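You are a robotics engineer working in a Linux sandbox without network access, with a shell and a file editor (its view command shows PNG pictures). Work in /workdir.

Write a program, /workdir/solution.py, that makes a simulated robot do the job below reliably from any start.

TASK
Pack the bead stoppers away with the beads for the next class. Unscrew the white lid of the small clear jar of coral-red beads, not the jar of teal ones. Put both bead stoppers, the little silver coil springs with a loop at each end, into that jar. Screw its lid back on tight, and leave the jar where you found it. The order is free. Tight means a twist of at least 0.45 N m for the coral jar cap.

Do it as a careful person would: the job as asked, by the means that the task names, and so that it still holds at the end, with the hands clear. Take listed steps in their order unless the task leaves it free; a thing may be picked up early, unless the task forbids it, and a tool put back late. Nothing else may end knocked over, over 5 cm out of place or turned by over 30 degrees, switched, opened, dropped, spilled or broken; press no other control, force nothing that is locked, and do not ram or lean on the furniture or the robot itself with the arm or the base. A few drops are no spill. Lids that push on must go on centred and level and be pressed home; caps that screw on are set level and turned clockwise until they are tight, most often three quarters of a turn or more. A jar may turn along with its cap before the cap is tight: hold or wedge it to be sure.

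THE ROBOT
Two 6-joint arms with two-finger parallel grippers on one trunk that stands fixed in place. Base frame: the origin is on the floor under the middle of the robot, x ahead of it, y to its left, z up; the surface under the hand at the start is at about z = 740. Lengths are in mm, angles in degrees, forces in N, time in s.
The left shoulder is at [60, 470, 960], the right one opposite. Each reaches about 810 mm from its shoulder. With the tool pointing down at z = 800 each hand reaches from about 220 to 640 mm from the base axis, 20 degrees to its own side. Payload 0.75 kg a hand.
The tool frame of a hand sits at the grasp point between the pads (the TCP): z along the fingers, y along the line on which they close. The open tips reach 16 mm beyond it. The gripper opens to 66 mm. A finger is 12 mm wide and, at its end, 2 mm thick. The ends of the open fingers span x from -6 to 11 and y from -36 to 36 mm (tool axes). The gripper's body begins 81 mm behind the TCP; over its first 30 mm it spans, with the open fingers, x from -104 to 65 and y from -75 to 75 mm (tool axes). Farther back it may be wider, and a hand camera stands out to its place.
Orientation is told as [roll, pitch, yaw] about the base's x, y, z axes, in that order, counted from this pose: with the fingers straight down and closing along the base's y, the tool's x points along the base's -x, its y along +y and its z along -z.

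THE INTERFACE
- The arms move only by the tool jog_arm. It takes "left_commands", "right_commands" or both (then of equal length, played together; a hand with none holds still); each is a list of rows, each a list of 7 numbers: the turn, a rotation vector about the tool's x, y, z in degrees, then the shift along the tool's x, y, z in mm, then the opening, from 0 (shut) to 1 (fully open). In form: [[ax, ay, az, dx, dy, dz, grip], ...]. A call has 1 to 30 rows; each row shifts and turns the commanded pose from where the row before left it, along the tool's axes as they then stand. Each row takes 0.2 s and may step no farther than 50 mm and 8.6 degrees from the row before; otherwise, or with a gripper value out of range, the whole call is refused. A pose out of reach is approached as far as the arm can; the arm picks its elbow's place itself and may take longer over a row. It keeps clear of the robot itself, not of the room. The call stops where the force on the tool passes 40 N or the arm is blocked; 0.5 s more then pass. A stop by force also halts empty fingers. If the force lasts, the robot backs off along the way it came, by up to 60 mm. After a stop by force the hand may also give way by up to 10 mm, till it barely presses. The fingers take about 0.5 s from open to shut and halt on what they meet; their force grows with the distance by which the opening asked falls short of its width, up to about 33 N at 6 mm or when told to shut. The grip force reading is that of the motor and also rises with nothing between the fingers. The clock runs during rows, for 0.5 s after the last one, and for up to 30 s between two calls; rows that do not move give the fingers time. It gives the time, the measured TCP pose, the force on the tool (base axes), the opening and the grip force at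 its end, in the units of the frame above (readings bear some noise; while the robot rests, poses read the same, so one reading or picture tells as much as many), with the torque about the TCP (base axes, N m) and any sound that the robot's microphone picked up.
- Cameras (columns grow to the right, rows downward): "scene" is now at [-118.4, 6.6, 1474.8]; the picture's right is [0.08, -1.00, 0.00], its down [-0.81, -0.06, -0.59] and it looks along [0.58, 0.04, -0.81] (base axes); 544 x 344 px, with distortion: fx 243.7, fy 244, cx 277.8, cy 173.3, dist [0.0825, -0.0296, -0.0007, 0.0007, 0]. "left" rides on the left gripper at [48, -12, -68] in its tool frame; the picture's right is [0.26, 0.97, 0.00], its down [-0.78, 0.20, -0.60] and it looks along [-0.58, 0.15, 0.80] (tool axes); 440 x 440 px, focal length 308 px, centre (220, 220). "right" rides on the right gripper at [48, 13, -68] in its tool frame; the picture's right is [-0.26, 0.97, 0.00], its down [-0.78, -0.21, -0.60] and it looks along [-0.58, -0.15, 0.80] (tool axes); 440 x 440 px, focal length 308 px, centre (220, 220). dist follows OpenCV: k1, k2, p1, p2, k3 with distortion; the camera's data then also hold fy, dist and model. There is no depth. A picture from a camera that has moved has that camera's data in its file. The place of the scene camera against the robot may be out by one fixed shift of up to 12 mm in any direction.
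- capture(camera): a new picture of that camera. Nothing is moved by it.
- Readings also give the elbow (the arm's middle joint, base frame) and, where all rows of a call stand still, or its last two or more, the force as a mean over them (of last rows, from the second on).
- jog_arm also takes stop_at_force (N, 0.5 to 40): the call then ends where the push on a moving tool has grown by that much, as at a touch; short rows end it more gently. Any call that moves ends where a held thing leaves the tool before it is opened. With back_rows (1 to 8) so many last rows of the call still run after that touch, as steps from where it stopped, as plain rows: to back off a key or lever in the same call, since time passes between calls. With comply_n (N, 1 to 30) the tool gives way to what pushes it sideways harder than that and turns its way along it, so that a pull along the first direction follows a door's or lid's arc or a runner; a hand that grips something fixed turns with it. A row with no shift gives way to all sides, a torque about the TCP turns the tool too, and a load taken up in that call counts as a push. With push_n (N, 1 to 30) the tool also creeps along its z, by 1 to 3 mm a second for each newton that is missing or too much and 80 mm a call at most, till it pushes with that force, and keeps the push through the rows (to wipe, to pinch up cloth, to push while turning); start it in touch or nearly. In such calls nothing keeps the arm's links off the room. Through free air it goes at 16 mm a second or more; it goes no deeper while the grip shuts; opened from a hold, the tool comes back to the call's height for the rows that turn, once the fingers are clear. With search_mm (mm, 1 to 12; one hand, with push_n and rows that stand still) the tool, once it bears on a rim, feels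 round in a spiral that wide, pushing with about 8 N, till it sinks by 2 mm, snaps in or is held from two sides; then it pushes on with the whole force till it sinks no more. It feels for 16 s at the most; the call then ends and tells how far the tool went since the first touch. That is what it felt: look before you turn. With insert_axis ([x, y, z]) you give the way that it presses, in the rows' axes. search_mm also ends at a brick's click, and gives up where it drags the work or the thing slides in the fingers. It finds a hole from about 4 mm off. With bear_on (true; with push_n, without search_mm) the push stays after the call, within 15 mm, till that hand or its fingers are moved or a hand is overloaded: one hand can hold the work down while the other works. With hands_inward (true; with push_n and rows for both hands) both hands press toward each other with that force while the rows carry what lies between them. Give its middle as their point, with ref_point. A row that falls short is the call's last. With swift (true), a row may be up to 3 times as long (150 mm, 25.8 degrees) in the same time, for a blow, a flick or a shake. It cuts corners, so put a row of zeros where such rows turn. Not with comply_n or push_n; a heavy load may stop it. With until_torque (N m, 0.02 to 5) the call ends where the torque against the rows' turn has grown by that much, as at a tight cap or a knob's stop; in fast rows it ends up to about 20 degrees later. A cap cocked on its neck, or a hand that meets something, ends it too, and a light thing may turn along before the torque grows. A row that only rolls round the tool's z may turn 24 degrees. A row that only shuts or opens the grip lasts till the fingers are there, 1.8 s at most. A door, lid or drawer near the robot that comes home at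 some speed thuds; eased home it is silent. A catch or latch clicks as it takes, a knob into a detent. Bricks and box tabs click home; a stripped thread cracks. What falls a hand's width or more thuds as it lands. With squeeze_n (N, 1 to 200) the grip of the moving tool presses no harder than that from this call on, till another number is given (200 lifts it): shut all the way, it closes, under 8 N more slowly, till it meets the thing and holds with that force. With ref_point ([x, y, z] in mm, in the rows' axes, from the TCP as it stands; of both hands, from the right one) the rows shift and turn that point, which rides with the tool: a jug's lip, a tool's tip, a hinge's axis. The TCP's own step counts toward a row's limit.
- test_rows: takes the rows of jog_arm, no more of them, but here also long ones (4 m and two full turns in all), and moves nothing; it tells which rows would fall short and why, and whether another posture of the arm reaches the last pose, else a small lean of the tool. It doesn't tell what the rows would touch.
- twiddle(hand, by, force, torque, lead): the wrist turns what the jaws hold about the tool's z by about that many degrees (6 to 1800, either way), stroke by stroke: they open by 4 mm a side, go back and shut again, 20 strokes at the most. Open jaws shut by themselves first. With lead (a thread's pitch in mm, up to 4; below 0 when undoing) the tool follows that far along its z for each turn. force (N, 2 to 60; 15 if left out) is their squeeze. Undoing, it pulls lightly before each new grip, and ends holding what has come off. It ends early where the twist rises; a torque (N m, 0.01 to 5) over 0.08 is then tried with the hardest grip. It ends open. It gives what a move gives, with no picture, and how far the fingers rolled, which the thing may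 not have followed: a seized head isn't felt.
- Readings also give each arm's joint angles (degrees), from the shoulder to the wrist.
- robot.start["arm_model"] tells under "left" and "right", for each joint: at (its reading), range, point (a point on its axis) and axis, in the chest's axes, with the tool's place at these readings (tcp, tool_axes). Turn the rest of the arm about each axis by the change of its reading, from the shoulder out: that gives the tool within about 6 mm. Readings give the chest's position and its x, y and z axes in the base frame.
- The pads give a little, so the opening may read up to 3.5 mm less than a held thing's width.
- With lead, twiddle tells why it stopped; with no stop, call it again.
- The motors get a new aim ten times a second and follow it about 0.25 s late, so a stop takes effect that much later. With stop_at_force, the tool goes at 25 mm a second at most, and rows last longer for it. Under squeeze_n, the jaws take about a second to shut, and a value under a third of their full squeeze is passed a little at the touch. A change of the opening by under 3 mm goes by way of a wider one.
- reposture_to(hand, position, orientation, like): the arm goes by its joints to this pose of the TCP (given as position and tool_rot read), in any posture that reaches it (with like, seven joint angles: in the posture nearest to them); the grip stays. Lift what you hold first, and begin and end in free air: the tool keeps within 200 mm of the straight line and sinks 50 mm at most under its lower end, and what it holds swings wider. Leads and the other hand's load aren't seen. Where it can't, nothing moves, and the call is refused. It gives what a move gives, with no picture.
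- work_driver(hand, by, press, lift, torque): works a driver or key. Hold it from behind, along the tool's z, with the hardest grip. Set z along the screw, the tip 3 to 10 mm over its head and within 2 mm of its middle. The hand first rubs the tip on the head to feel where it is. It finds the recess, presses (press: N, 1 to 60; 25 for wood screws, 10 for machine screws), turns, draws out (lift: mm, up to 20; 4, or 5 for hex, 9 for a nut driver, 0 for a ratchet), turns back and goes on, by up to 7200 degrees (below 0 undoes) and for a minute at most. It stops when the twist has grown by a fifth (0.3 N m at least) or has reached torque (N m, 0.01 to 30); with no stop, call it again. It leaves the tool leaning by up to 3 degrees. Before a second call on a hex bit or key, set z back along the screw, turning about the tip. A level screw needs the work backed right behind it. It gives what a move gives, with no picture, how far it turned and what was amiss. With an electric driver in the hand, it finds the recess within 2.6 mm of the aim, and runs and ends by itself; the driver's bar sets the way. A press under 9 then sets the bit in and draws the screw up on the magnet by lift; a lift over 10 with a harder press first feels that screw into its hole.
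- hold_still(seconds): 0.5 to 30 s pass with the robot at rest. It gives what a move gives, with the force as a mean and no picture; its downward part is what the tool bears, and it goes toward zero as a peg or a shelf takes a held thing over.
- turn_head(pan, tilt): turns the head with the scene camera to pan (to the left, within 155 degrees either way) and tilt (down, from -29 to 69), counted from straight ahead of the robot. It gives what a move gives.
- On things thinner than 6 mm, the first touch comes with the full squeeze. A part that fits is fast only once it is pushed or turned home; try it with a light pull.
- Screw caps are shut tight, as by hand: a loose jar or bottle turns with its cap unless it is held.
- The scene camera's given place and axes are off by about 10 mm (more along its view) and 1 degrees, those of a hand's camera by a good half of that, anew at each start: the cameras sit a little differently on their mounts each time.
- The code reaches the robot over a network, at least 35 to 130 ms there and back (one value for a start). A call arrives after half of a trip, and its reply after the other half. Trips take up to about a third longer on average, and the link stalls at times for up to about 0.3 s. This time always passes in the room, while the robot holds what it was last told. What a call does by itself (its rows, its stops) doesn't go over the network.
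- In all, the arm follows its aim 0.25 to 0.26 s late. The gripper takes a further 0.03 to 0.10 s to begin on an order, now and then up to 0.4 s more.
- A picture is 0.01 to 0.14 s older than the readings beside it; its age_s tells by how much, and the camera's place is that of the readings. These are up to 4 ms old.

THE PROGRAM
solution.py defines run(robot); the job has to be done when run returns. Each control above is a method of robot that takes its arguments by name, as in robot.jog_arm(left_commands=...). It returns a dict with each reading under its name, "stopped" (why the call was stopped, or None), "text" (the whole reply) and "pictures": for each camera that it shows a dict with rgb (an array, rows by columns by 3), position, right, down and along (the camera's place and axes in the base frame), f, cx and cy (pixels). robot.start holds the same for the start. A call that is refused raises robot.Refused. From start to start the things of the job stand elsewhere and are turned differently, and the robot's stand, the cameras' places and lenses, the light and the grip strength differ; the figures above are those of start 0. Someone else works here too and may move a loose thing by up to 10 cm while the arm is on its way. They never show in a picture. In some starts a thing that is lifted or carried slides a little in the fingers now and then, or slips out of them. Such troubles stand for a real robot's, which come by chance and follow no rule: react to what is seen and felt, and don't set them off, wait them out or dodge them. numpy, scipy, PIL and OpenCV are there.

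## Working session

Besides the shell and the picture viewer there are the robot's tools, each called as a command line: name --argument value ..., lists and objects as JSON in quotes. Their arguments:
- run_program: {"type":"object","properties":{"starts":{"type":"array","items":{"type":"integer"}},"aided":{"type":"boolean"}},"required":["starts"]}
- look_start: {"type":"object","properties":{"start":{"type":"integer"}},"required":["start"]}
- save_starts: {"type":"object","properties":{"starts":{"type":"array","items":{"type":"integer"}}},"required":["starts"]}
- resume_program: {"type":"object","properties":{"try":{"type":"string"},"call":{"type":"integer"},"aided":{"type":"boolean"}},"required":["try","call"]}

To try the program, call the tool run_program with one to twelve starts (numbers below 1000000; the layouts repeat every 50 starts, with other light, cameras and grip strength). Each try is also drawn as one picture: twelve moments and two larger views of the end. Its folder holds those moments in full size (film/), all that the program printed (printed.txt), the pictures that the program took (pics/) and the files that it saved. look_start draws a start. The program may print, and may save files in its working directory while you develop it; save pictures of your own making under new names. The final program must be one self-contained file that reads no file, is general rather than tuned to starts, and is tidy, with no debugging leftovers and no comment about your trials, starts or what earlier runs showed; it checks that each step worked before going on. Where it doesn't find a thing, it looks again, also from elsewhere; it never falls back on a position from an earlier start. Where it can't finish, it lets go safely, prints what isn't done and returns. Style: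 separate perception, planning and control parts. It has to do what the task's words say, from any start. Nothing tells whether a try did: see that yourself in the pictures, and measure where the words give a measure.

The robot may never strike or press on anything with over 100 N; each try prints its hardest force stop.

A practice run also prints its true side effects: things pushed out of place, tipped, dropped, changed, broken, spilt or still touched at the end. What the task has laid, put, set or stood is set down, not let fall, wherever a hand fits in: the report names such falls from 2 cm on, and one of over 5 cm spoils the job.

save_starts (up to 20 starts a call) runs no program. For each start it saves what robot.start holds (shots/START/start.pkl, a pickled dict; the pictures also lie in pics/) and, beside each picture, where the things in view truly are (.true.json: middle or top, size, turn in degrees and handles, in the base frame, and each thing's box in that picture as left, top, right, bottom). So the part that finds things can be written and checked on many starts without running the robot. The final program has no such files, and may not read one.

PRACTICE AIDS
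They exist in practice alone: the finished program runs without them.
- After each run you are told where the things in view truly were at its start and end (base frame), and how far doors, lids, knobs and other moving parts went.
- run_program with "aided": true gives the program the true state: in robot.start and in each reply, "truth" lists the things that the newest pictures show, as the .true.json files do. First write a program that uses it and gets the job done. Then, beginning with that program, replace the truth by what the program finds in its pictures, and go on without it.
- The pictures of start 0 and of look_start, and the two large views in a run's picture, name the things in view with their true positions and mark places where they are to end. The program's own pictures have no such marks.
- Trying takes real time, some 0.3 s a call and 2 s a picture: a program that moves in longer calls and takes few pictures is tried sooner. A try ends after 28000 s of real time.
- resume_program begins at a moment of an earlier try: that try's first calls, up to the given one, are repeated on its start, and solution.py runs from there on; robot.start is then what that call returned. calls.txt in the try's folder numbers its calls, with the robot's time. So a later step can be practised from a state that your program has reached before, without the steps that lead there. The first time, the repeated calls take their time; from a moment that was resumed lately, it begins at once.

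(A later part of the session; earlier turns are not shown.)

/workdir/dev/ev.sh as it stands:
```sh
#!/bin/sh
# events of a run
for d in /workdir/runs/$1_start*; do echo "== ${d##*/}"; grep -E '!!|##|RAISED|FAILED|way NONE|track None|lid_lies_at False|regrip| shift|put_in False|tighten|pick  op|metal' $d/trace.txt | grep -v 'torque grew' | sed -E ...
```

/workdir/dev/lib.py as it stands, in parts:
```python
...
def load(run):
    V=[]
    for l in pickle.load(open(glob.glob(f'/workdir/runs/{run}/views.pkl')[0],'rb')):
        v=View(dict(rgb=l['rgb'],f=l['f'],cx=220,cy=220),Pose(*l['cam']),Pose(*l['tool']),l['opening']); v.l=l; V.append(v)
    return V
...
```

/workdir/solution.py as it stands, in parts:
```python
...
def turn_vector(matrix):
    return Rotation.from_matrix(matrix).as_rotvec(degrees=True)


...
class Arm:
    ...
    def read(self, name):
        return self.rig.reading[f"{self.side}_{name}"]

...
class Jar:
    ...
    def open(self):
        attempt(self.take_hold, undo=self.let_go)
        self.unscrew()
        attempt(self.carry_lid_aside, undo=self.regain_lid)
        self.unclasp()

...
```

run_program --starts '[175,176,177,178,179,180,181,182,183,184,185,186]' --aided true

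```text
start 175: the program ran to its end; ended at 304 s after 170 calls; force stops 0; side effects: none; picture: runs/053_start175/film.png
truly, at the start (base frame, mm): coral bead jar middle [400.0, -200.0, 836.0], turned -90.0 degrees; spring bead stopper middle [385.0, 59.0, 745.0], turned 47.0 degrees; spring bead stopper middle [477.0, 103.0, 745.0], turned -97.0 degrees; coral jar cap middle [400.0, -200.0, 869.0], turned -90.0 degrees; acrylic block middle [400.0, -200.0, 770.0], turned -90.0 degrees; oval resin pendant middle [580.0, -220.0, 742.0], turned -90.0 degrees; round resin pendant middle [580.0, -160.0, 742.0], turned -90.0 degrees; silver signet ring middle [550.0, -40.0, 744.0], turned -90.0 degrees; silver band ring middle [550.0, 0.0, 742.0], turned -90.0 degrees; repair dish middle [590.0, 110.0, 752.0], turned -90.0 degrees
truly, at the end (base frame, mm): coral bead jar middle [398.0, -201.0, 836.0], turned -90.0 degrees; spring bead stopper middle [403.0, -204.0, 839.0], turned 135.0 degrees; spring bead stopper middle [386.0, -209.0, 833.0], turned -70.0 degrees; coral jar cap middle [398.0, -201.0, 869.0], turned -28.0 degrees; acrylic block middle [400.0, -200.0, 770.0], turned -90.0 degrees; oval resin pendant middle [580.0, -220.0, 742.0], turned -90.0 degrees; round resin pendant middle [580.0, -160.0, 742.0], turned -90.0 degrees; tool drawer middle [454.0, 42.0, 637.0], slid to 0.0 (shut 0.0, open 340.0); silver bangle middle [620.0, -20.0, 743.0], turned -90.0 degrees; repair dish middle [590.0, 110.0, 752.0], turned -90.0 degrees; hand mirror middle [635.0, -365.0, 746.0], turned 0.0 degrees; packing drawer middle [454.0, -487.0, 637.0], slid to 0.0 (shut 0.0, open 340.0); bead dish middle [565.0, 260.0, 757.0], turned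 -90.0 degrees
truly, parts that move: bead scale tare button slides from 0 (shut) to 2 (open) mm: -0 at the start, -0 to -0 on the way, -0 at the end; 10 dollar key slides from 0 (shut) to 2 (open) mm: -0 at the start, -0 to -0 on the way, -0 at the end; packing drawer slides from 0 (shut) to 340 (open) mm: 0 at the start, 0 to 0 on the way, 0 at the end; 25 dollar key slides from 0 (shut) to 2 (open) mm: -0 at the start, -0 to -0 on the way, -0 at the end; tool drawer slides from 0 (shut) to 340 (open) mm: 0 at the start, 0 to 0 on the way, 0 at the end; lamp timer key slides from 0 (shut) to 2 (open) mm: -0 at the start, -0 to -0 on the way, -0 at the end; lamp tray slides from 0 (shut) to 100 (open) mm: 0 at the start, 0 to 0 on the way, 0 at the end; cleaner start key slides from 0 (shut) to 2 (open) mm: -0 at the start, -0 to -0 on the way, -0 at the end
Both stoppers are in the jar and its lid is tight.

start 176: the program ran to its end; ended at 301 s after 185 calls; force stops 0; side effects: none; picture: runs/053_start176/film.png
truly, at the start (base frame, mm): coral bead jar middle [450.0, -150.0, 836.0], turned -90.0 degrees; spring bead stopper middle [419.0, 115.0, 745.0], turned -73.0 degrees; spring bead stopper middle [507.0, 89.0, 745.0], turned -159.0 degrees; coral jar cap middle [450.0, -150.0, 869.0], turned -90.0 degrees; acrylic block middle [450.0, -150.0, 770.0], turned -90.0 degrees; silver band ring middle [600.0, 50.0, 742.0], turned -90.0 degrees; silver signet ring middle [600.0, 10.0, 744.0], turned -90.0 degrees
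truly, at the end (base frame, mm): coral bead jar middle [450.0, -148.0, 836.0], turned -84.0 degrees; spring bead stopper middle [437.0, -151.0, 834.0], turned -80.0 degrees; spring bead stopper middle [450.0, -151.0, 834.0], turned 106.0 degrees; coral jar cap middle [450.0, -148.0, 869.0], turned -29.0 degrees; acrylic block middle [450.0, -150.0, 770.0], turned -90.0 degrees; oval resin pendant middle [630.0, -170.0, 742.0], turned -90.0 degrees; round resin pendant middle [630.0, -110.0, 742.0], turned -90.0 degrees; tool drawer middle [504.0, 92.0, 637.0], slid to 0.0 (shut 0.0, open 340.0); silver bangle middle [670.0, 30.0, 743.0], turned -90.0 degrees; repair dish middle [640.0, 160.0, 752.0], turned -90.0 degrees; hand mirror middle [685.0, -315.0, 746.0], turned 0.0 degrees; packing drawer middle [504.0, -437.0, 637.0], slid to 0.0 (shut 0.0, open 340.0)
truly, parts that move: tool drawer slides from 0 (shut) to 340 (open) mm: 0 at the start, 0 to 0 on the way, 0 at the end; bead scale tare button slides from 0 (shut) to 2 (open) mm: -0 at the start, -0 to -0 on the way, -0 at the end; packing drawer slides from 0 (shut) to 340 (open) mm: 0 at the start, 0 to 0 on the way, 0 at the end; lamp timer key slides from 0 (shut) to 2 (open) mm: -0 at the start, -0 to -0 on the way, -0 at the end; lamp tray slides from 0 (shut) to 100 (open) mm: 0 at the start, 0 to 0 on the way, 0 at the end; cleaner start key slides from 0 (shut) to 2 (open) mm: -0 at the start, -0 to -0 on the way, -0 at the end; turntable plate turns from 0 (shut) to 360 (open) degrees: -0 at the start, -0 to -0 on the way, -0 at the end; turntable key slides from 0 (shut) to 2 (open) mm: -0 at the start, -0 to -0 on the way, -0 at the end
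Both stoppers are in the jar and its lid is tight.

start 177: the program ran to its end; ended at 311 s after 188 calls; force stops 0; side effects: none; picture: runs/053_start177/film.png
truly, at the start (base frame, mm): coral bead jar middle [400.0, -150.0, 836.0], turned -90.0 degrees; spring bead stopper middle [356.0, 112.0, 745.0], turned -72.0 degrees; spring bead stopper middle [421.0, 162.0, 745.0], turned -56.0 degrees; coral jar cap middle [400.0, -150.0, 869.0], turned -90.0 degrees; acrylic block middle [400.0, -150.0, 770.0], turned -90.0 degrees; silver band ring middle [550.0, 50.0, 742.0], turned -90.0 degrees; silver signet ring middle [550.0, 10.0, 744.0], turned -90.0 degrees; oval resin pendant middle [580.0, -170.0, 742.0], turned -90.0 degrees; repair dish middle [590.0, 160.0, 752.0], turned -90.0 degrees; round resin pendant middle [580.0, -110.0, 742.0], turned -90.0 degrees
truly, at the end (base frame, mm): coral bead jar middle [400.0, -151.0, 836.0], turned -90.0 degrees; spring bead stopper middle [397.0, -156.0, 835.0], turned -65.0 degrees; spring bead stopper middle [410.0, -140.0, 835.0], turned -40.0 degrees; coral jar cap middle [400.0, -151.0, 869.0], turned -17.0 degrees; acrylic block middle [400.0, -150.0, 770.0], turned -90.0 degrees; oval resin pendant middle [580.0, -170.0, 742.0], turned -90.0 degrees; round resin pendant middle [580.0, -110.0, 742.0], turned -90.0 degrees; tool drawer middle [454.0, 92.0, 637.0], slid to 0.0 (shut 0.0, open 340.0); silver bangle middle [620.0, 30.0, 743.0], turned -90.0 degrees; repair dish middle [590.0, 160.0, 752.0], turned -90.0 degrees; hand mirror middle [635.0, -315.0, 746.0], turned 0.0 degrees; packing drawer middle [454.0, -437.0, 637.0], slid to 0.0 (shut 0.0, open 340.0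); bead dish middle [565.0, 310.0, 757.0], turned -90.0 degrees
truly, parts that move: tool drawer slides from 0 (shut) to 340 (open) mm: 0 at the start, 0 to 0 on the way, 0 at the end; cleaner start key slides from 0 (shut) to 2 (open) mm: -0 at the start, -0 to -0 on the way, -0 at the end; packing drawer slides from 0 (shut) to 340 (open) mm: 0 at the start, 0 to 0 on the way, 0 at the end; bead scale tare button slides from 0 (shut) to 2 (open) mm: -0 at the start, -0 to -0 on the way, -0 at the end; lamp timer key slides from 0 (shut) to 2 (open) mm: -0 at the start, -0 to -0 on the way, -0 at the end; lamp tray slides from 0 (shut) to 100 (open) mm: 0 at the start, 0 to 0 on the way, 0 at the end; turntable plate turns from 0 (shut) to 360 (open) degrees: -0 at the start, -0 to -0 on the way, -0 at the end; turntable key slides from 0 (shut) to 2 (open) mm: -0 at the start, -0 to -0 on the way, -0 at the end
Both stoppers are in the jar and its lid is tight.

start 178: the program ran to its end; ended at 304 s after 178 calls; force stops 0; side effects: none; picture: runs/053_start178/film.png
truly, at the start (base frame, mm): coral bead jar middle [400.0, -100.0, 836.0], turned -90.0 degrees; spring bead stopper middle [393.0, 174.0, 745.0], turned -174.0 degrees; spring bead stopper middle [483.0, 105.0, 745.0], turned -108.0 degrees; coral jar cap middle [400.0, -100.0, 869.0], turned -90.0 degrees; acrylic block middle [400.0, -100.0, 770.0], turned -90.0 degrees; silver band ring middle [550.0, 100.0, 742.0], turned -90.0 degrees; silver signet ring middle [550.0, 60.0, 744.0], turned -90.0 degrees; repair dish middle [590.0, 210.0, 752.0], turned -90.0 degrees; silver bangle middle [620.0, 80.0, 743.0], turned -90.0 degrees; tool drawer middle [454.0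, 142.0, 637.0], slid to 0.0 (shut 0.0, open 340.0); bead dish middle [565.0, 360.0, 757.0], turned -90.0 degrees
truly, at the end (base frame, mm): coral bead jar middle [397.0, -99.0, 836.0], turned -83.0 degrees; spring bead stopper middle [399.0, -102.0, 836.0], turned 113.0 degrees; spring bead stopper middle [385.0, -110.0, 833.0], turned -66.0 degrees; coral jar cap middle [397.0, -99.0, 869.0], turned -28.0 degrees; acrylic block middle [400.0, -100.0, 770.0], turned -90.0 degrees; oval resin pendant middle [580.0, -120.0, 742.0], turned -90.0 degrees; round resin pendant middle [580.0, -60.0, 742.0], turned -90.0 degrees; tool drawer middle [454.0, 142.0, 637.0], slid to 0.0 (shut 0.0, open 340.0); silver bangle middle [620.0, 80.0, 743.0], turned -90.0 degrees; repair dish middle [590.0, 210.0, 752.0], turned -90.0 degrees; hand mirror middle [635.0, -265.0, 746.0], turned 0.0 degrees; packing drawer middle [454.0, -387.0, 637.0], slid to 0.0 (shut 0.0, open 340.0); bead dish middle [565.0, 360.0, 757.0], turned -90.0 degrees
truly, parts that move: tool drawer slides from 0 (shut) to 340 (open) mm: 0 at the start, 0 to 0 on the way, 0 at the end; bead scale tare button slides from 0 (shut) to 2 (open) mm: -0 at the start, -0 to -0 on the way, -0 at the end; packing drawer slides from 0 (shut) to 340 (open) mm: 0 at the start, 0 to 0 on the way, 0 at the end; lamp timer key slides from 0 (shut) to 2 (open) mm: -0 at the start, -0 to -0 on the way, -0 at the end; lamp tray slides from 0 (shut) to 100 (open) mm: 0 at the start, 0 to 0 on the way, 0 at the end; cleaner start key slides from 0 (shut) to 2 (open) mm: -0 at the start, -0 to -0 on the way, -0 at the end; turntable plate turns from 0 (shut) to 360 (open) degrees: -0 at the start, -0 to -0 on the way,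 -0 at the end; turntable key slides from 0 (shut) to 2 (open) mm: -0 at the start, -0 to -0 on the way, -0 at the end
Both stoppers are in the jar and its lid is tight.

start 179: the program ran to its end; ended at 334 s after 196 calls; force stops 0; side effects: none; picture: runs/053_start179/film.png
truly, at the start (base frame, mm): coral bead jar middle [350.0, -100.0, 836.0], turned -90.0 degrees; spring bead stopper middle [314.0, 205.0, 745.0], turned -73.0 degrees; spring bead stopper middle [451.0, 145.0, 745.0], turned -53.0 degrees; coral jar cap middle [350.0, -100.0, 869.0], turned -90.0 degrees; acrylic block middle [350.0, -100.0, 770.0], turned -90.0 degrees; silver band ring middle [500.0, 100.0, 742.0], turned -90.0 degrees; silver signet ring middle [500.0, 60.0, 744.0], turned -90.0 degrees; repair dish middle [540.0, 210.0, 752.0], turned -90.0 degrees; silver bangle middle [570.0, 80.0, 743.0], turned -90.0 degrees; bead dish middle [515.0, 360.0, 757.0], turned -90.0 degrees; round resin pendant middle [530.0, -60.0, 742.0], turned -90.0 degrees; oval resin pendant middle [530.0, -120.0, 742.0], turned -90.0 degrees; cleaner start key middle [664.0, 144.0, 783.0], slid to -0.0 (shut 0.0, open 2.0)
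truly, at the end (base frame, mm): coral bead jar middle [351.0, -99.0, 836.0], turned -90.0 degrees; spring bead stopper middle [338.0, -101.0, 836.0], turned -144.0 degrees; spring bead stopper middle [355.0, -101.0, 835.0], turned -94.0 degrees; coral jar cap middle [351.0, -99.0, 869.0], turned -30.0 degrees; acrylic block middle [350.0, -100.0, 770.0], turned -90.0 degrees; oval resin pendant middle [530.0, -120.0, 742.0], turned -90.0 degrees; round resin pendant middle [530.0, -60.0, 742.0], turned -90.0 degrees; silver bangle middle [570.0, 80.0, 743.0], turned -90.0 degrees; repair dish middle [540.0, 210.0, 752.0], turned -90.0 degrees; hand mirror middle [585.0, -265.0, 746.0], turned 0.0 degrees; bead dish middle [515.0, 360.0, 757.0], turned -90.0 degrees
truly, parts that move: cleaner start key slides from 0 (shut) to 2 (open) mm: -0 at the start, -0 to -0 on the way, -0 at the end; turntable key slides from 0 (shut) to 2 (open) mm: -0 at the start, -0 to -0 on the way, -0 at the end; bead scale tare button slides from 0 (shut) to 2 (open) mm: -0 at the start, -0 to -0 on the way, -0 at the end; 10 dollar key slides from 0 (shut) to 2 (open) mm: -0 at the start, -0 to -0 on the way, -0 at the end; lamp timer key slides from 0 (shut) to 2 (open) mm: -0 at the start, -0 to -0 on the way, -0 at the end; lamp tray slides from 0 (shut) to 100 (open) mm: 0 at the start, 0 to 0 on the way, 0 at the end; turntable plate turns from 0 (shut) to 360 (open) degrees: -0 at the start, -0 to -0 on the way, -0 at the end; cleaner lid turns from 0 (shut) to 100 (open) degrees: -0 at the start, -0 to -0 on the way, -0 at the end
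Both stoppers are in the jar and its lid is tight.

start 180: the program ran to its end; ended at 308 s after 182 calls; force stops 0; side effects: none; picture: runs/053_start180/film.png
truly, at the start (base frame, mm): coral bead jar middle [350.0, -150.0, 836.0], turned -90.0 degrees; spring bead stopper middle [309.0, 151.0, 745.0], turned -4.0 degrees; spring bead stopper middle [398.0, 64.0, 745.0], turned -116.0 degrees; coral jar cap middle [350.0, -150.0, 869.0], turned -90.0 degrees; acrylic block middle [350.0, -150.0, 770.0], turned -90.0 degrees; silver band ring middle [500.0, 50.0, 742.0], turned -90.0 degrees; silver signet ring middle [500.0, 10.0, 744.0], turned -90.0 degrees; repair dish middle [540.0, 160.0, 752.0], turned -90.0 degrees; silver bangle middle [570.0, 30.0, 743.0], turned -90.0 degrees; bead dish middle [515.0, 310.0, 757.0], turned -90.0 degrees; oval resin pendant middle [530.0, -170.0, 742.0], turned -90.0 degrees
truly, at the end (base frame, mm): coral bead jar middle [351.0, -151.0, 836.0], turned -90.0 degrees; spring bead stopper middle [348.0, -155.0, 834.0], turned -70.0 degrees; spring bead stopper middle [357.0, -148.0, 838.0], turned -49.0 degrees; coral jar cap middle [351.0, -151.0, 869.0], turned -10.0 degrees; acrylic block middle [350.0, -150.0, 770.0], turned -90.0 degrees; round resin pendant middle [530.0, -110.0, 742.0], turned -90.0 degrees; oval resin pendant middle [530.0, -170.0, 742.0], turned -90.0 degrees; silver bangle middle [570.0, 30.0, 743.0], turned -90.0 degrees; repair dish middle [540.0, 160.0, 752.0], turned -90.0 degrees; hand mirror middle [585.0, -315.0, 746.0], turned 0.0 degrees; bead dish middle [515.0, 310.0, 757.0], turned -90.0 degrees
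truly, parts that move: cleaner start key slides from 0 (shut) to 2 (open) mm: -0 at the start, -0 to -0 on the way, -0 at the end; bead scale tare button slides from 0 (shut) to 2 (open) mm: -0 at the start, -0 to -0 on the way, -0 at the end; lamp timer key slides from 0 (shut) to 2 (open) mm: -0 at the start, -0 to -0 on the way, -0 at the end; lamp tray slides from 0 (shut) to 100 (open) mm: 0 at the start, 0 to 0 on the way, 0 at the end; turntable key slides from 0 (shut) to 2 (open) mm: -0 at the start, -0 to -0 on the way, -0 at the end; 50 dollar key slides from 0 (shut) to 2 (open) mm: -0 at the start, -0 to -0 on the way, -0 at the end; turntable plate turns from 0 (shut) to 360 (open) degrees: -0 at the start, -0 to -0 on the way, -0 at the end; cleaner lid turns from 0 (shut) to 100 (open) degrees: -0 at the start, -0 to -0 on the way, -0 at the end
Both stoppers are in the jar and its lid is tight.

start 181: the program ran to its end; ended at 339 s after 206 calls; force stops 0; side effects: none; picture: runs/053_start181/film.png
truly, at the start (base frame, mm): coral bead jar middle [450.0, -150.0, 836.0], turned -90.0 degrees; spring bead stopper middle [454.0, 67.0, 745.0], turned -89.0 degrees; spring bead stopper middle [481.0, 126.0, 745.0], turned 91.0 degrees; coral jar cap middle [450.0, -150.0, 869.0], turned -90.0 degrees; acrylic block middle [450.0, -150.0, 770.0], turned -90.0 degrees
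truly, at the end (base frame, mm): coral bead jar middle [446.0, -149.0, 836.0], turned -83.0 degrees; spring bead stopper middle [435.0, -158.0, 834.0], turned -75.0 degrees; spring bead stopper middle [449.0, -154.0, 840.0], turned 141.0 degrees; coral jar cap middle [446.0, -149.0, 869.0], turned -19.0 degrees; acrylic block middle [450.0, -150.0, 770.0], turned -90.0 degrees; oval resin pendant middle [630.0, -170.0, 742.0], turned -90.0 degrees; round resin pendant middle [630.0, -110.0, 742.0], turned -90.0 degrees; tool drawer middle [504.0, 92.0, 637.0], slid to 0.0 (shut 0.0, open 340.0); silver bangle middle [670.0, 30.0, 743.0], turned -90.0 degrees; repair dish middle [640.0, 160.0, 752.0], turned -90.0 degrees; hand mirror middle [685.0, -315.0, 746.0], turned 0.0 degrees; packing drawer middle [504.0, -437.0, 637.0], slid to 0.0 (shut 0.0, open 340.0)
truly, parts that move: tool drawer slides from 0 (shut) to 340 (open) mm: 0 at the start, 0 to 0 on the way, 0 at the end; cleaner start key slides from 0 (shut) to 2 (open) mm: -0 at the start, -0 to -0 on the way, -0 at the end; bead scale tare button slides from 0 (shut) to 2 (open) mm: -0 at the start, -0 to -0 on the way, -0 at the end; packing drawer slides from 0 (shut) to 340 (open) mm: 0 at the start, 0 to 0 on the way, 0 at the end; lamp timer key slides from 0 (shut) to 2 (open) mm: -0 at the start, -0 to -0 on the way, -0 at the end; lamp tray slides from 0 (shut) to 100 (open) mm: 0 at the start, 0 to 0 on the way, 0 at the end; reader OK key slides from 0 (shut) to 2 (open) mm: -0 at the start, -0 to -0 on the way, -0 at the end; turntable key slides from 0 (shut) to 2 (open) mm: -0 at the start, -0 to -0 on the way, -0 at the end
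Both stoppers are in the jar and its lid is tight.

start 182: the program ran to its end; ended at 310 s after 183 calls; force stops 0; side effects: none; picture: runs/053_start182/film.png
truly, at the start (base frame, mm): coral bead jar middle [400.0, -100.0, 836.0], turned -90.0 degrees; spring bead stopper middle [319.0, 183.0, 745.0], turned 102.0 degrees; spring bead stopper middle [462.0, 218.0, 745.0], turned 153.0 degrees; coral jar cap middle [400.0, -100.0, 869.0], turned -90.0 degrees; acrylic block middle [400.0, -100.0, 770.0], turned -90.0 degrees; silver band ring middle [550.0, 100.0, 742.0], turned -90.0 degrees; silver signet ring middle [550.0, 60.0, 744.0], turned -90.0 degrees; repair dish middle [590.0, 210.0, 752.0], turned -90.0 degrees; silver bangle middle [620.0, 80.0, 743.0], turned -90.0 degrees; round resin pendant middle [580.0, -60.0, 742.0], turned -90.0 degrees; oval resin pendant middle [580.0, -120.0, 742.0], turned -90.0 degrees; tool drawer middle [454.0, 142.0, 637.0], slid to 0.0 (shut 0.0, open 340.0); bead dish middle [565.0, 360.0, 757.0], turned -90.0 degrees
truly, at the end (base frame, mm): coral bead jar middle [400.0, -97.0, 836.0], turned -84.0 degrees; spring bead stopper middle [406.0, -86.0, 837.0], turned 134.0 degrees; spring bead stopper middle [400.0, -100.0, 835.0], turned 124.0 degrees; coral jar cap middle [400.0, -97.0, 869.0], turned -15.0 degrees; acrylic block middle [400.0, -100.0, 770.0], turned -90.0 degrees; oval resin pendant middle [580.0, -120.0, 742.0], turned -90.0 degrees; round resin pendant middle [580.0, -60.0, 742.0], turned -90.0 degrees; tool drawer middle [454.0, 142.0, 637.0], slid to 0.0 (shut 0.0, open 340.0); silver bangle middle [620.0, 80.0, 743.0], turned -90.0 degrees; repair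 dish middle [590.0, 210.0, 752.0], turned -90.0 degrees; hand mirror middle [635.0, -265.0, 746.0], turned 0.0 degrees; bead dish middle [565.0, 360.0, 757.0], turned -90.0 degrees; packing drawer middle [454.0, -387.0, 637.0], slid to 0.0 (shut 0.0, open 340.0)
truly, parts that move: tool drawer slides from 0 (shut) to 340 (open) mm: 0 at the start, 0 to 0 on the way, 0 at the end; bead scale tare button slides from 0 (shut) to 2 (open) mm: -0 at the start, -0 to -0 on the way, -0 at the end; turntable key slides from 0 (shut) to 2 (open) mm: -0 at the start, -0 to -0 on the way, -0 at the end; packing drawer slides from 0 (shut) to 340 (open) mm: 0 at the start, 0 to 0 on the way, 0 at the end; 10 dollar key slides from 0 (shut) to 2 (open) mm: -0 at the start, -0 to -0 on the way, -0 at the end; lamp timer key slides from 0 (shut) to 2 (open) mm: -0 at the start, -0 to -0 on the way, -0 at the end; lamp tray slides from 0 (shut) to 100 (open) mm: 0 at the start, 0 to 0 on the way, 0 at the end; cleaner start key slides from 0 (shut) to 2 (open) mm: -0 at the start, -0 to -0 on the way, -0 at the end
Both stoppers are in the jar and its lid is tight.

start 183: the program ran to its end; ended at 388 s after 250 calls; force stops 0; side effects: none; picture: runs/053_start183/film.png
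truly, at the start (base frame, mm): coral bead jar middle [450.0, -200.0, 836.0], turned -90.0 degrees; spring bead stopper middle [356.0, 129.0, 745.0], turned -10.0 degrees; spring bead stopper middle [524.0, 48.0, 745.0], turned 39.0 degrees; coral jar cap middle [450.0, -200.0, 869.0], turned -90.0 degrees; acrylic block middle [450.0, -200.0, 770.0], turned -90.0 degrees; silver band ring middle [600.0, 0.0, 742.0], turned -90.0 degrees
truly, at the end (base frame, mm): coral bead jar middle [451.0, -201.0, 836.0], turned -85.0 degrees; spring bead stopper middle [450.0, -205.0, 834.0], turned -53.0 degrees; spring bead stopper middle [456.0, -197.0, 839.0], turned -52.0 degrees; coral jar cap middle [451.0, -201.0, 869.0], turned -23.0 degrees; acrylic block middle [450.0, -200.0, 770.0], turned -90.0 degrees; silver signet ring middle [600.0, -40.0, 744.0], turned -90.0 degrees; oval resin pendant middle [630.0, -220.0, 742.0], turned -90.0 degrees; round resin pendant middle [630.0, -160.0, 742.0], turned -90.0 degrees; silver band ring middle [600.0, 0.0, 742.0], turned -90.0 degrees; tool drawer middle [504.0, 42.0, 637.0], slid to 0.0 (shut 0.0, open 340.0); silver bangle middle [670.0, -20.0, 743.0], turned -90.0 degrees; repair dish middle [640.0, 110.0, 752.0], turned -90.0 degrees; hand mirror middle [685.0, -365.0, 746.0], turned 0.0 degrees; cleaner start key middle [764.0, 44.0, 783.0], slid to -0.0 (shut 0.0, open 2.0); lamp timer key middle [860.0, -210.0, 826.0], slid to -0.0 (shut 0.0, open 2.0); packing drawer middle [504.0, -487.0, 637.0], slid to 0.0 (shut 0.0, open 340.0)
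truly, parts that move: tool drawer slides from 0 (shut) to 340 (open) mm: 0 at the start, 0 to 0 on the way, 0 at the end; cleaner start key slides from 0 (shut) to 2 (open) mm: -0 at the start, -0 to -0 on the way, -0 at the end; packing drawer slides from 0 (shut) to 340 (open) mm: 0 at the start, 0 to 0 on the way, 0 at the end; lamp timer key slides from 0 (shut) to 2 (open) mm: -0 at the start, -0 to -0 on the way, -0 at the end; lamp tray slides from 0 (shut) to 100 (open) mm: 0 at the start, 0 to 0 on the way, 0 at the end; bead scale tare button slides from 0 (shut) to 2 (open) mm: -0 at the start, -0 to -0 on the way, -0 at the end; 10 dollar key slides from 0 (shut) to 2 (open) mm: -0 at the start, -0 to -0 on the way, -0 at the end
Both stoppers are in the jar and its lid is tight.

start 184: the program ran to its end; ended at 311 s after 193 calls; force stops 0; side effects: none; picture: runs/053_start184/film.png
truly, at the start (base frame, mm): coral bead jar middle [350.0, -150.0, 836.0], turned -90.0 degrees; spring bead stopper middle [353.0, 66.0, 745.0], turned 167.0 degrees; spring bead stopper middle [434.0, 151.0, 745.0], turned 15.0 degrees; coral jar cap middle [350.0, -150.0, 869.0], turned -90.0 degrees; acrylic block middle [350.0, -150.0, 770.0], turned -90.0 degrees; oval resin pendant middle [530.0, -170.0, 742.0], turned -90.0 degrees; round resin pendant middle [530.0, -110.0, 742.0], turned -90.0 degrees; silver signet ring middle [500.0, 10.0, 744.0], turned -90.0 degrees; silver band ring middle [500.0, 50.0, 742.0], turned -90.0 degrees; repair dish middle [540.0, 160.0, 752.0], turned -90.0 degrees; silver bangle middle [570.0, 30.0, 743.0], turned -90.0 degrees
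truly, at the end (base frame, mm): coral bead jar middle [351.0, -150.0, 836.0], turned -90.0 degrees; spring bead stopper middle [355.0, -143.0, 836.0], turned 118.0 degrees; spring bead stopper middle [347.0, -154.0, 835.0], turned -68.0 degrees; coral jar cap middle [351.0, -150.0, 869.0], turned -34.0 degrees; acrylic block middle [350.0, -150.0, 770.0], turned -90.0 degrees; oval resin pendant middle [530.0, -170.0, 742.0], turned -90.0 degrees; round resin pendant middle [530.0, -110.0, 742.0], turned -90.0 degrees; silver bangle middle [570.0, 30.0, 743.0], turned -90.0 degrees; repair dish middle [540.0, 160.0, 752.0], turned -90.0 degrees; hand mirror middle [585.0, -315.0, 746.0], turned 0.0 degrees; bead dish middle [515.0, 310.0, 757.0], turned -90.0 degrees
truly, parts that move: bead scale tare button slides from 0 (shut) to 2 (open) mm: -0 at the start, -0 to -0 on the way, -0 at the end; turntable key slides from 0 (shut) to 2 (open) mm: -0 at the start, -0 to -0 on the way, -0 at the end; lamp timer key slides from 0 (shut) to 2 (open) mm: -0 at the start, -0 to -0 on the way, -0 at the end; cleaner start key slides from 0 (shut) to 2 (open) mm: -0 at the start, -0 to -0 on the way, -0 at the end; lamp tray slides from 0 (shut) to 100 (open) mm: 0 at the start, 0 to 0 on the way, 0 at the end; turntable plate turns from 0 (shut) to 360 (open) degrees: -0 at the start, -0 to -0 on the way, -0 at the end; cleaner lid turns from 0 (shut) to 100 (open) degrees: -0 at the start, -0 to -0 on the way, -0 at the end
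Both stoppers are in the jar and its lid is tight.

start 185: the program ran to its end; ended at 415 s after 243 calls; force stops 0; side effects: none; picture: runs/053_start185/film.png
truly, at the start (base frame, mm): coral bead jar middle [400.0, -200.0, 836.0], turned -90.0 degrees; spring bead stopper middle [364.0, 71.0, 745.0], turned 128.0 degrees; spring bead stopper middle [457.0, -26.0, 745.0], turned 41.0 degrees; coral jar cap middle [400.0, -200.0, 869.0], turned -90.0 degrees; acrylic block middle [400.0, -200.0, 770.0], turned -90.0 degrees; oval resin pendant middle [580.0, -220.0, 742.0], turned -90.0 degrees; round resin pendant middle [580.0, -160.0, 742.0], turned -90.0 degrees; silver band ring middle [550.0, 0.0, 742.0], turned -90.0 degrees; silver signet ring middle [550.0, -40.0, 744.0], turned -90.0 degrees; hand mirror middle [635.0, -365.0, 746.0], turned 0.0 degrees; repair dish middle [590.0, 110.0, 752.0], turned -90.0 degrees
truly, at the end (base frame, mm): coral bead jar middle [400.0, -201.0, 836.0], turned -90.0 degrees; spring bead stopper middle [404.0, -204.0, 839.0], turned 131.0 degrees; spring bead stopper middle [399.0, -196.0, 844.0], turned 121.0 degrees; coral jar cap middle [400.0, -201.0, 869.0], turned -29.0 degrees; acrylic block middle [400.0, -200.0, 770.0], turned -90.0 degrees; silver signet ring middle [550.0, -40.0, 744.0], turned -90.0 degrees; silver band ring middle [550.0, 0.0, 742.0], turned -90.0 degrees; oval resin pendant middle [580.0, -220.0, 742.0], turned -90.0 degrees; round resin pendant middle [580.0, -160.0, 742.0], turned -90.0 degrees; tool drawer middle [454.0, 42.0, 637.0], slid to 0.0 (shut 0.0, open 340.0); silver bangle middle [620.0, -20.0, 743.0], turned -90.0 degrees; repair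 dish middle [590.0, 110.0, 752.0], turned -90.0 degrees; hand mirror middle [635.0, -365.0, 746.0], turned 0.0 degrees; cleaner start key middle [714.0, 44.0, 783.0], slid to -0.0 (shut 0.0, open 2.0); packing drawer middle [454.0, -487.0, 637.0], slid to 0.0 (shut 0.0, open 340.0); bead dish middle [565.0, 260.0, 757.0], turned -90.0 degrees
truly, parts that move: tool drawer slides from 0 (shut) to 340 (open) mm: 0 at the start, 0 to 0 on the way, 0 at the end; bead scale tare button slides from 0 (shut) to 2 (open) mm: -0 at the start, -0 to -0 on the way, -0 at the end; packing drawer slides from 0 (shut) to 340 (open) mm: 0 at the start, 0 to 0 on the way, 0 at the end; 10 dollar key slides from 0 (shut) to 2 (open) mm: -0 at the start, -0 to -0 on the way, -0 at the end; lamp timer key slides from 0 (shut) to 2 (open) mm: -0 at the start, -0 to -0 on the way, -0 at the end; lamp tray slides from 0 (shut) to 100 (open) mm: 0 at the start, 0 to 0 on the way, 0 at the end; cleaner start key slides from 0 (shut) to 2 (open) mm: -0 at the start, -0 to -0 on the way, -0 at the end; turntable key slides from 0 (shut) to 2 (open) mm: -0 at the start, -0 to -0 on the way, -0 at the end
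Both stoppers are in the jar and its lid is tight.

start 186: the program ran to its end; ended at 346 s after 213 calls; force stops 0; side effects: none; picture: runs/053_start186/film.png
truly, at the start (base frame, mm): coral bead jar middle [450.0, -200.0, 836.0], turned -90.0 degrees; spring bead stopper middle [430.0, 132.0, 745.0], turned 74.0 degrees; spring bead stopper middle [525.0, 48.0, 745.0], turned 164.0 degrees; coral jar cap middle [450.0, -200.0, 869.0], turned -90.0 degrees; acrylic block middle [450.0, -200.0, 770.0], turned -90.0 degrees; silver signet ring middle [600.0, -40.0, 744.0], turned -90.0 degrees; silver band ring middle [600.0, 0.0, 742.0], turned -90.0 degrees
truly, at the end (base frame, mm): coral bead jar middle [451.0, -200.0, 836.0], turned -86.0 degrees; spring bead stopper middle [455.0, -203.0, 839.0], turned 135.0 degrees; spring bead stopper middle [445.0, -205.0, 839.0], turned 117.0 degrees; coral jar cap middle [451.0, -200.0, 869.0], turned -23.0 degrees; acrylic block middle [450.0, -200.0, 770.0], turned -90.0 degrees; oval resin pendant middle [630.0, -220.0, 742.0], turned -90.0 degrees; round resin pendant middle [630.0, -160.0, 742.0], turned -90.0 degrees; silver signet ring middle [600.0, -40.0, 744.0], turned -90.0 degrees; silver band ring middle [600.0, 0.0, 742.0], turned -90.0 degrees; tool drawer middle [504.0, 42.0, 637.0], slid to 0.0 (shut 0.0, open 340.0); silver bangle middle [670.0, -20.0, 743.0], turned -90.0 degrees; repair dish middle [640.0, 110.0, 752.0], turned -90.0 degrees; hand mirror middle [685.0, -365.0, 746.0], turned 0.0 degrees; lamp timer key middle [860.0, -210.0, 826.0], slid to -0.0 (shut 0.0, open 2.0); cleaner start key middle [764.0, 44.0, 783.0], slid to -0.0 (shut 0.0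, open 2.0); packing drawer middle [504.0, -487.0, 637.0], slid to 0.0 (shut 0.0, open 340.0)
truly, parts that move: packing drawer slides from 0 (shut) to 340 (open) mm: 0 at the start, 0 to 0 on the way, 0 at the end; tool drawer slides from 0 (shut) to 340 (open) mm: 0 at the start, 0 to 0 on the way, 0 at the end; cleaner start key slides from 0 (shut) to 2 (open) mm: -0 at the start, -0 to -0 on the way, -0 at the end; lamp timer key slides from 0 (shut) to 2 (open) mm: -0 at the start, -0 to -0 on the way, -0 at the end; lamp tray slides from 0 (shut) to 100 (open) mm: 0 at the start, 0 to 0 on the way, 0 at the end; bead scale tare button slides from 0 (shut) to 2 (open) mm: -0 at the start, -0 to -0 on the way, -0 at the end; turntable key slides from 0 (shut) to 2 (open) mm: -0 at the start, -0 to -0 on the way, -0 at the end; turntable plate turns from 0 (shut) to 360 (open) degrees: -0 at the start, -0 to -0 on the way, -0 at the end
Both stoppers are in the jar and its lid is tight.
```

```bash
cd /workdir; ./build.sh src/50_task.py; dev/ev.sh 053 150 | grep -vE "tighten 0.[3478]|(right|left) opening 5"; grep -h " pinch st" runs/053_*/trace.txt | sed -E 's/.* op ([0-9.]+)\/.*/\1/' | tr '\n' ' '
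```

```text
1831 solution.py
== 053_start175
   track None None v24
180 pick  v24  ead jar[400, -200, 836]y-90t0 jar cap[495, -423, 907]y-160t0 stopper[485, 25, 745]y-99t0
   ## left opening 14.8 -> 14.2 at 208.1 pos [486.9, 30.7, 757.1]
metal 242 212
== 053_start176
   r settle<0.9 n6 miss[-1.7 -1.7 -1.5] q[33.6 73.1] FAILED
metal 187 218
== 053_start177
metal 259 156
== 053_start178
   ## left opening 14.9 -> 14.2 at 136.4 pos [396.4, 179.1, 755.8]
   !! right 291.1 right hand out of reach, approached as far as the arm can F[-1.8, -0.9, -0.1] T[0.08, 0.04, -0.01] q[ 48.   33.9  75.3  -1.8  70.9 1
metal 186 184
== 053_start179
   track None None v26
199 pick  v26  ead jar[349, -101, 836]y-90t0 jar cap[498, -298, 907]y-157t1 stopper[337, -104, 837]y-145t127 stopper[439, 224, 745]y-61t0
   ## left opening 15.0 -> 14.3 at 223.7 pos [433.5, 228.2, 757.8]
metal 215 216
== 053_start180
   ## left opening 15.3 -> 14.3 at 197.9 pos [394.4, 61.2, 757.5]
   ## left opening 14.2 -> 8.3 at 210.4 pos [339.3, -151.0, 944.0]
metal 244 266
== 053_start181
   ## left opening 14.5 -> 8.1 at 143.7 pos [398.7, -76.9, 926.2]
   track None None v27
182 pick  v27  ead jar[450, -149, 836]y-82t0 jar cap[557, -375, 907]y-147t1 stopper[426, 120, 745]y-87t0
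305 regrip_lid  v43  
metal 263 223
== 053_start182
metal 182 143
== 053_start183
52 shift  v6  
   low way NONE [354.6 116.1 803.5]
   ## left opening 8.8 -> 7.9 at 244.7 pos [519.2, 43.4, 785.5]
   low way NONE [517.8  45.1 806.4]
381 shift  v45  
metal 275 296
== 053_start184
   ## left opening 15.0 -> 14.2 at 127.9 pos [436.2, 147.3, 758.0]
274 regrip_lid  v39  
metal 242 162
== 053_start185
   ## left opening 16.5 -> 15.5 at 187.9 pos [460.6, -19.9, 760.5]
   !! left 190.0 stopped in row 7 (left hand): the held thing left the tool F[12.0, -14.1, 0.6] T[0.33, 0.28, -0.02] q[ 49.9  63.1  40.9   2.9  62.9 -
   ## left opening 15.5 -> 0.0 at 190.0 pos [459.2, -18.8, 775.7]
195 pick  v27  ead jar[404, -198, 836]y-90t0 jar cap[491, -433, 904]y-159t2 stopper[409, -201, 840]y122t45 stopper[446, -13, 745]y48t0
   ## left opening 16.2 -> 15.2 at 232.4 pos [450.2, -7.3, 760.5]
   ## left opening 15.2 -> 14.0 at 234.4 pos [448.6, -5.9, 777.7]
   !! left 235.6 stopped in row 3 (left hand): the held thing left the tool F[2.5, -3.5, 5.8] T[0.32, 0.35, 0.0] q[ 50.6  56.5  50.2   0.6  59.9 -75.5
   ## left opening 14.0 -> 0.4 at 235.6 pos [450.2, -7.7, 795.6]
239 pick  v31  ead jar[404, -198, 836]y-90t0 jar cap[491, -433, 904]y-159t1 stopper[409, -201, 840]y125t45 stopper[443, 1, 745]y48t0
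   ## left opening 15.9 -> 14.3 at 270.6 pos [446.7, 4.7, 759.5]
407 shift  v50  
metal 329 308
== 053_start186
45 shift  v6  
   ## left opening 15.1 -> 14.3 at 162.0 pos [435.7, 129.0, 756.4]
339 shift  v43  
metal 289 283
14.5 14.2 14.4 14.3 14.4 14.6 14.2 14.5 8.5 14.3 14.5 14.3 14.5 14.4 14.6 14.4 14.1 8.8 14.2 14.3 14.4 15.5 15.2 14.3 14.3 14.1 
```

```bash
cd /workdir; grep -n "squeeze" runs/024_start33/solution.py runs/023_start62/solution.py | cut -c1-200; grep -vE "twist|check_lid" runs/053_start185/trace.txt | awk '/put_in True/{n++} n==1' | cut -c1-150 | sed -n 4,50p; python3 - <<'E'
import pickle,numpy as np
exec(open('/workdir/dev/lib.py').read())
V=load('053_start185')
for n in (27,31,35):
    v=V[n]; print(n,'tool y tilt',np.degrees(np.arcsin(v.tool.R[2,1])).round(1),'x tilt',np.degrees(np.arcsin(v.tool.R[2,0])).round(1),'lean',turn_vector(v.l['lean']))
E
```

```text
runs/024_start33/solution.py:1028:    def shut(self, squeeze):
runs/024_start33/solution.py:1029:        self.set_grip(0, squeeze_n=squeeze)
runs/024_start33/solution.py:1800:        note('## trial', trial, 'squeeze', STOPPER_SQUEEZE)
157 metal 329.48 op 65.4/58.5 v23  
160 note st[462.6 -18.2 744.7] h45 s0.19 op 65.4/58.5 v24  
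   l settle<4.0 n1 miss[ 0.1 -0.5  0.5] q[55.8 47.9] 
   track st[461.9 -17.6 752. ] h48 s0.25 [ 3.2 -3.3 63.8] v25
   l settle<2.0 n2 miss[-0.5  0.2  0.5] q[60.4 43.7] 
   track st[461.1 -16.4 752. ] h42 s0.22 [ 3.1 -4.5 37. ] v26
   l settle<1.5 n1 miss[ 0.3 -0.5  0.7] q[61.8 43. ] 
   track st[462.5 -16.8 752. ] h45 s0.22 [ 3.4 -3.2 25.7] v27
   l settle<1.4 n1 miss[-0.2  1.3 -0.4] q[62. 43.] 
   ## left opening 16.5 -> 15.5 at 187.9 pos [460.6, -19.9, 760.5]
188 pinch st[462.5 -16.8 752. ] h45 s0.22 op 15.5/58.5 v27  
   !! left 190.0 stopped in row 7 (left hand): the held thing left the tool; the commanded pose is now the  F[12.0, -14.1, 0.6] T[0.33, 0.28, -0.02] q
   ## left opening 15.5 -> 0.0 at 190.0 pos [459.2, -18.8, 775.7]
195 pick  op 65.9/58.5 v27  ead jar[404, -198, 836]y-90t0 jar cap[491, -433, 904]y-159t2 stopper[409, -201, 840]y122t45 stopper[446, -13, 745]y48t0
195 try_for  op 65.9/58.5 v27  
    reposture left 195.3 -> 196.2 moved [-0.  0. -0. -0.  0.  0.]
200 note st[451.8  -8.8 744.7] h45 s0.13 op 65.9/58.5 v28  
   l settle<4.0 n1 miss[-0.5 -1.7  1.6] q[51.8 55.4] 
   track st[451.5  -4.9 749.9] h54 s0.24 [ 6.9 -6.6 66.3] v29
   l settle<2.0 n1 miss[0.2 0.4 0.8] q[56.  52.7] 
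   track st[451.1  -3.4 750.9] h51 s0.20 [ 3.2 -4.7 36.4] v30
   l settle<1.5 n4 miss[-1.6  1.4 -3. ] q[57.4 52.8] 
   track st[452.5  -3.7 750. ] h54 s0.20 [ 3.2  0.3 23.7] v31
   l settle<1.4 n2 miss[ 0.8 -0.   0.4] q[57.8 51.6] 
   ## left opening 16.2 -> 15.2 at 232.4 pos [450.2, -7.3, 760.5]
232 pinch st[452.5  -3.7 750. ] h54 s0.20 op 15.2/58.5 v31  
   ## left opening 15.2 -> 14.0 at 234.4 pos [448.6, -5.9, 777.7]
   !! left 235.6 stopped in row 3 (left hand): the held thing left the tool; the commanded pose is now the  F[2.5, -3.5, 5.8] T[0.32, 0.35, 0.0] q[ 50
   ## left opening 14.0 -> 0.4 at 235.6 pos [450.2, -7.7, 795.6]
239 pick  op 65.9/58.5 v31  ead jar[404, -198, 836]y-90t0 jar cap[491, -433, 904]y-159t1 stopper[409, -201, 840]y125t45 stopper[443, 1, 745]y48t0
239 try_for  op 65.9/58.5 v31  
    reposture left 239.4 -> 240.3 moved [ 0.   0.  -0.   0.   0.1 -0. ]
244 note st[447.7   5.3 744.7] h45 s0.11 op 65.9/58.5 v32  
   l settle<4.0 n1 miss[-0.6  0.8 -0.3] q[53.5 51.5] 
   track st[448.4   6.3 747.4] h51 s0.19 [ 3.6 -1.1 68.3] v33
   l settle<2.0 n1 miss[1.5 0.1 1. ] q[58.2 48.3] 
   track st[447.6   9.8 753.3] h51 s0.20 [ 4.  -5.5 31.5] v34
   l settle<1.5 n1 miss[-0.9  0.1 -0.4] q[58.2 49.5] 
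   track st[448.2   9.  750.5] h54 s0.20 [ 2.9 -1.  27.8] v35
   l settle<1.4 n1 miss[0.6 0.4 1. ] q[58.8 48.6] 
   ## left opening 15.9 -> 14.3 at 270.6 pos [446.7, 4.7, 759.5]
271 pinch st[448.2   9.  750.5] h54 s0.20 op 14.3/58.5 v35  
274 pick mid[ 4.5  0.  10.7] op 14.3/58.5 v35  ead jar[404, -198, 836]y-90t0 jar cap[491, -433, 905]y-159t1 stopper[409, -201, 840]y126t45 stopper[444
274 try_for mid[ 4.5  0.  10.7] op 14.3/58.5 v35  
274 fetch mid[ 4.5  0.  10.7] op 14.3/58.5 v35  
    reposture left 274.2 -> 275.1 moved [ 0.  -0.1  0.3  0.3 -0.4  0. ]
   low way 15 rows clearance 61 [444.    5.9 801.2]
27 tool y tilt 15.1 x tilt 0.2 lean [ 1.4 -4.5  0. ]
31 tool y tilt 14.6 x tilt 0.0 lean [ 1.4 -4.5  0. ]
35 tool y tilt 9.9 x tilt -0.1 lean [ 1.4 -4.5  0. ]
```

```bash
cd /workdir && ls && wc -l solution.py src/*.py && cat build.sh && grep -n "across" src/*.py | head -40
```

```text
__pycache__
build.sh
dev
final_v7.py
final_v8.py
final_v9.py
lay.py
pics
runs
shots
solution.py
src
src_v1
src_v2
src_v3
src_v4
src_v5
src_v6
src_v7
src_v8
src_v9
start0
  1831 solution.py
   190 src/10_head.py
   355 src/20_perception.py
   115 src/25_stoppers.py
   182 src/30_planning.py
   272 src/40_control.py
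   717 src/50_task.py
  3662 total
#!/bin/sh
cd /workdir; cat src/10_head.py src/20_perception.py src/25_stoppers.py src/30_planning.py src/40_control.py "$@" > solution.py; python3 -m py_compile solution.py && wc -l solution.py
src/20_perception.py:79:    """The strongest edge within reach along each normal, and its step across two pixels."""
src/20_perception.py:268:    across, down = (cv2.Sobel(smooth, cv2.CV_32F, dx, 1 - dx) / 8 for dx in (1, 0))
src/20_perception.py:271:    slopes = [np.linalg.norm(c * across + s * down, axis=2) for c, s, _ in directions]
src/25_stoppers.py:20:    along, across = spots[..., 0], spots[..., 1]
src/25_stoppers.py:29:    off_coil = np.maximum(np.abs(along) - COIL_LENGTH / 2, np.abs(across) - COIL_RADIUS)
src/25_stoppers.py:31:    around = (off_coil > 4) & (np.hypot(along / 25, (across - 2) / 18) < 1)
src/30_planning.py:119:    lean far along the coil but little across it, as both fingertips must get down to the table."""
src/30_planning.py:122:    for along, across, roll in itertools.product(range(-40, 41, 5), range(-15, 16, 5), (0, 180)):
src/30_planning.py:123:        axes = attitude(across, 0, stopper.heading) @ turn([0, along, 0]) @ turn(UP * roll)
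src/30_planning.py:124:        choices.append((abs(along) + 2.5 * abs(across) - 12 * usual @ axes[:, 0], axes))
src/50_task.py:540:        """Pinch the stopper across its coil and lift it; gives its outline in the tool frame, or None."""
```

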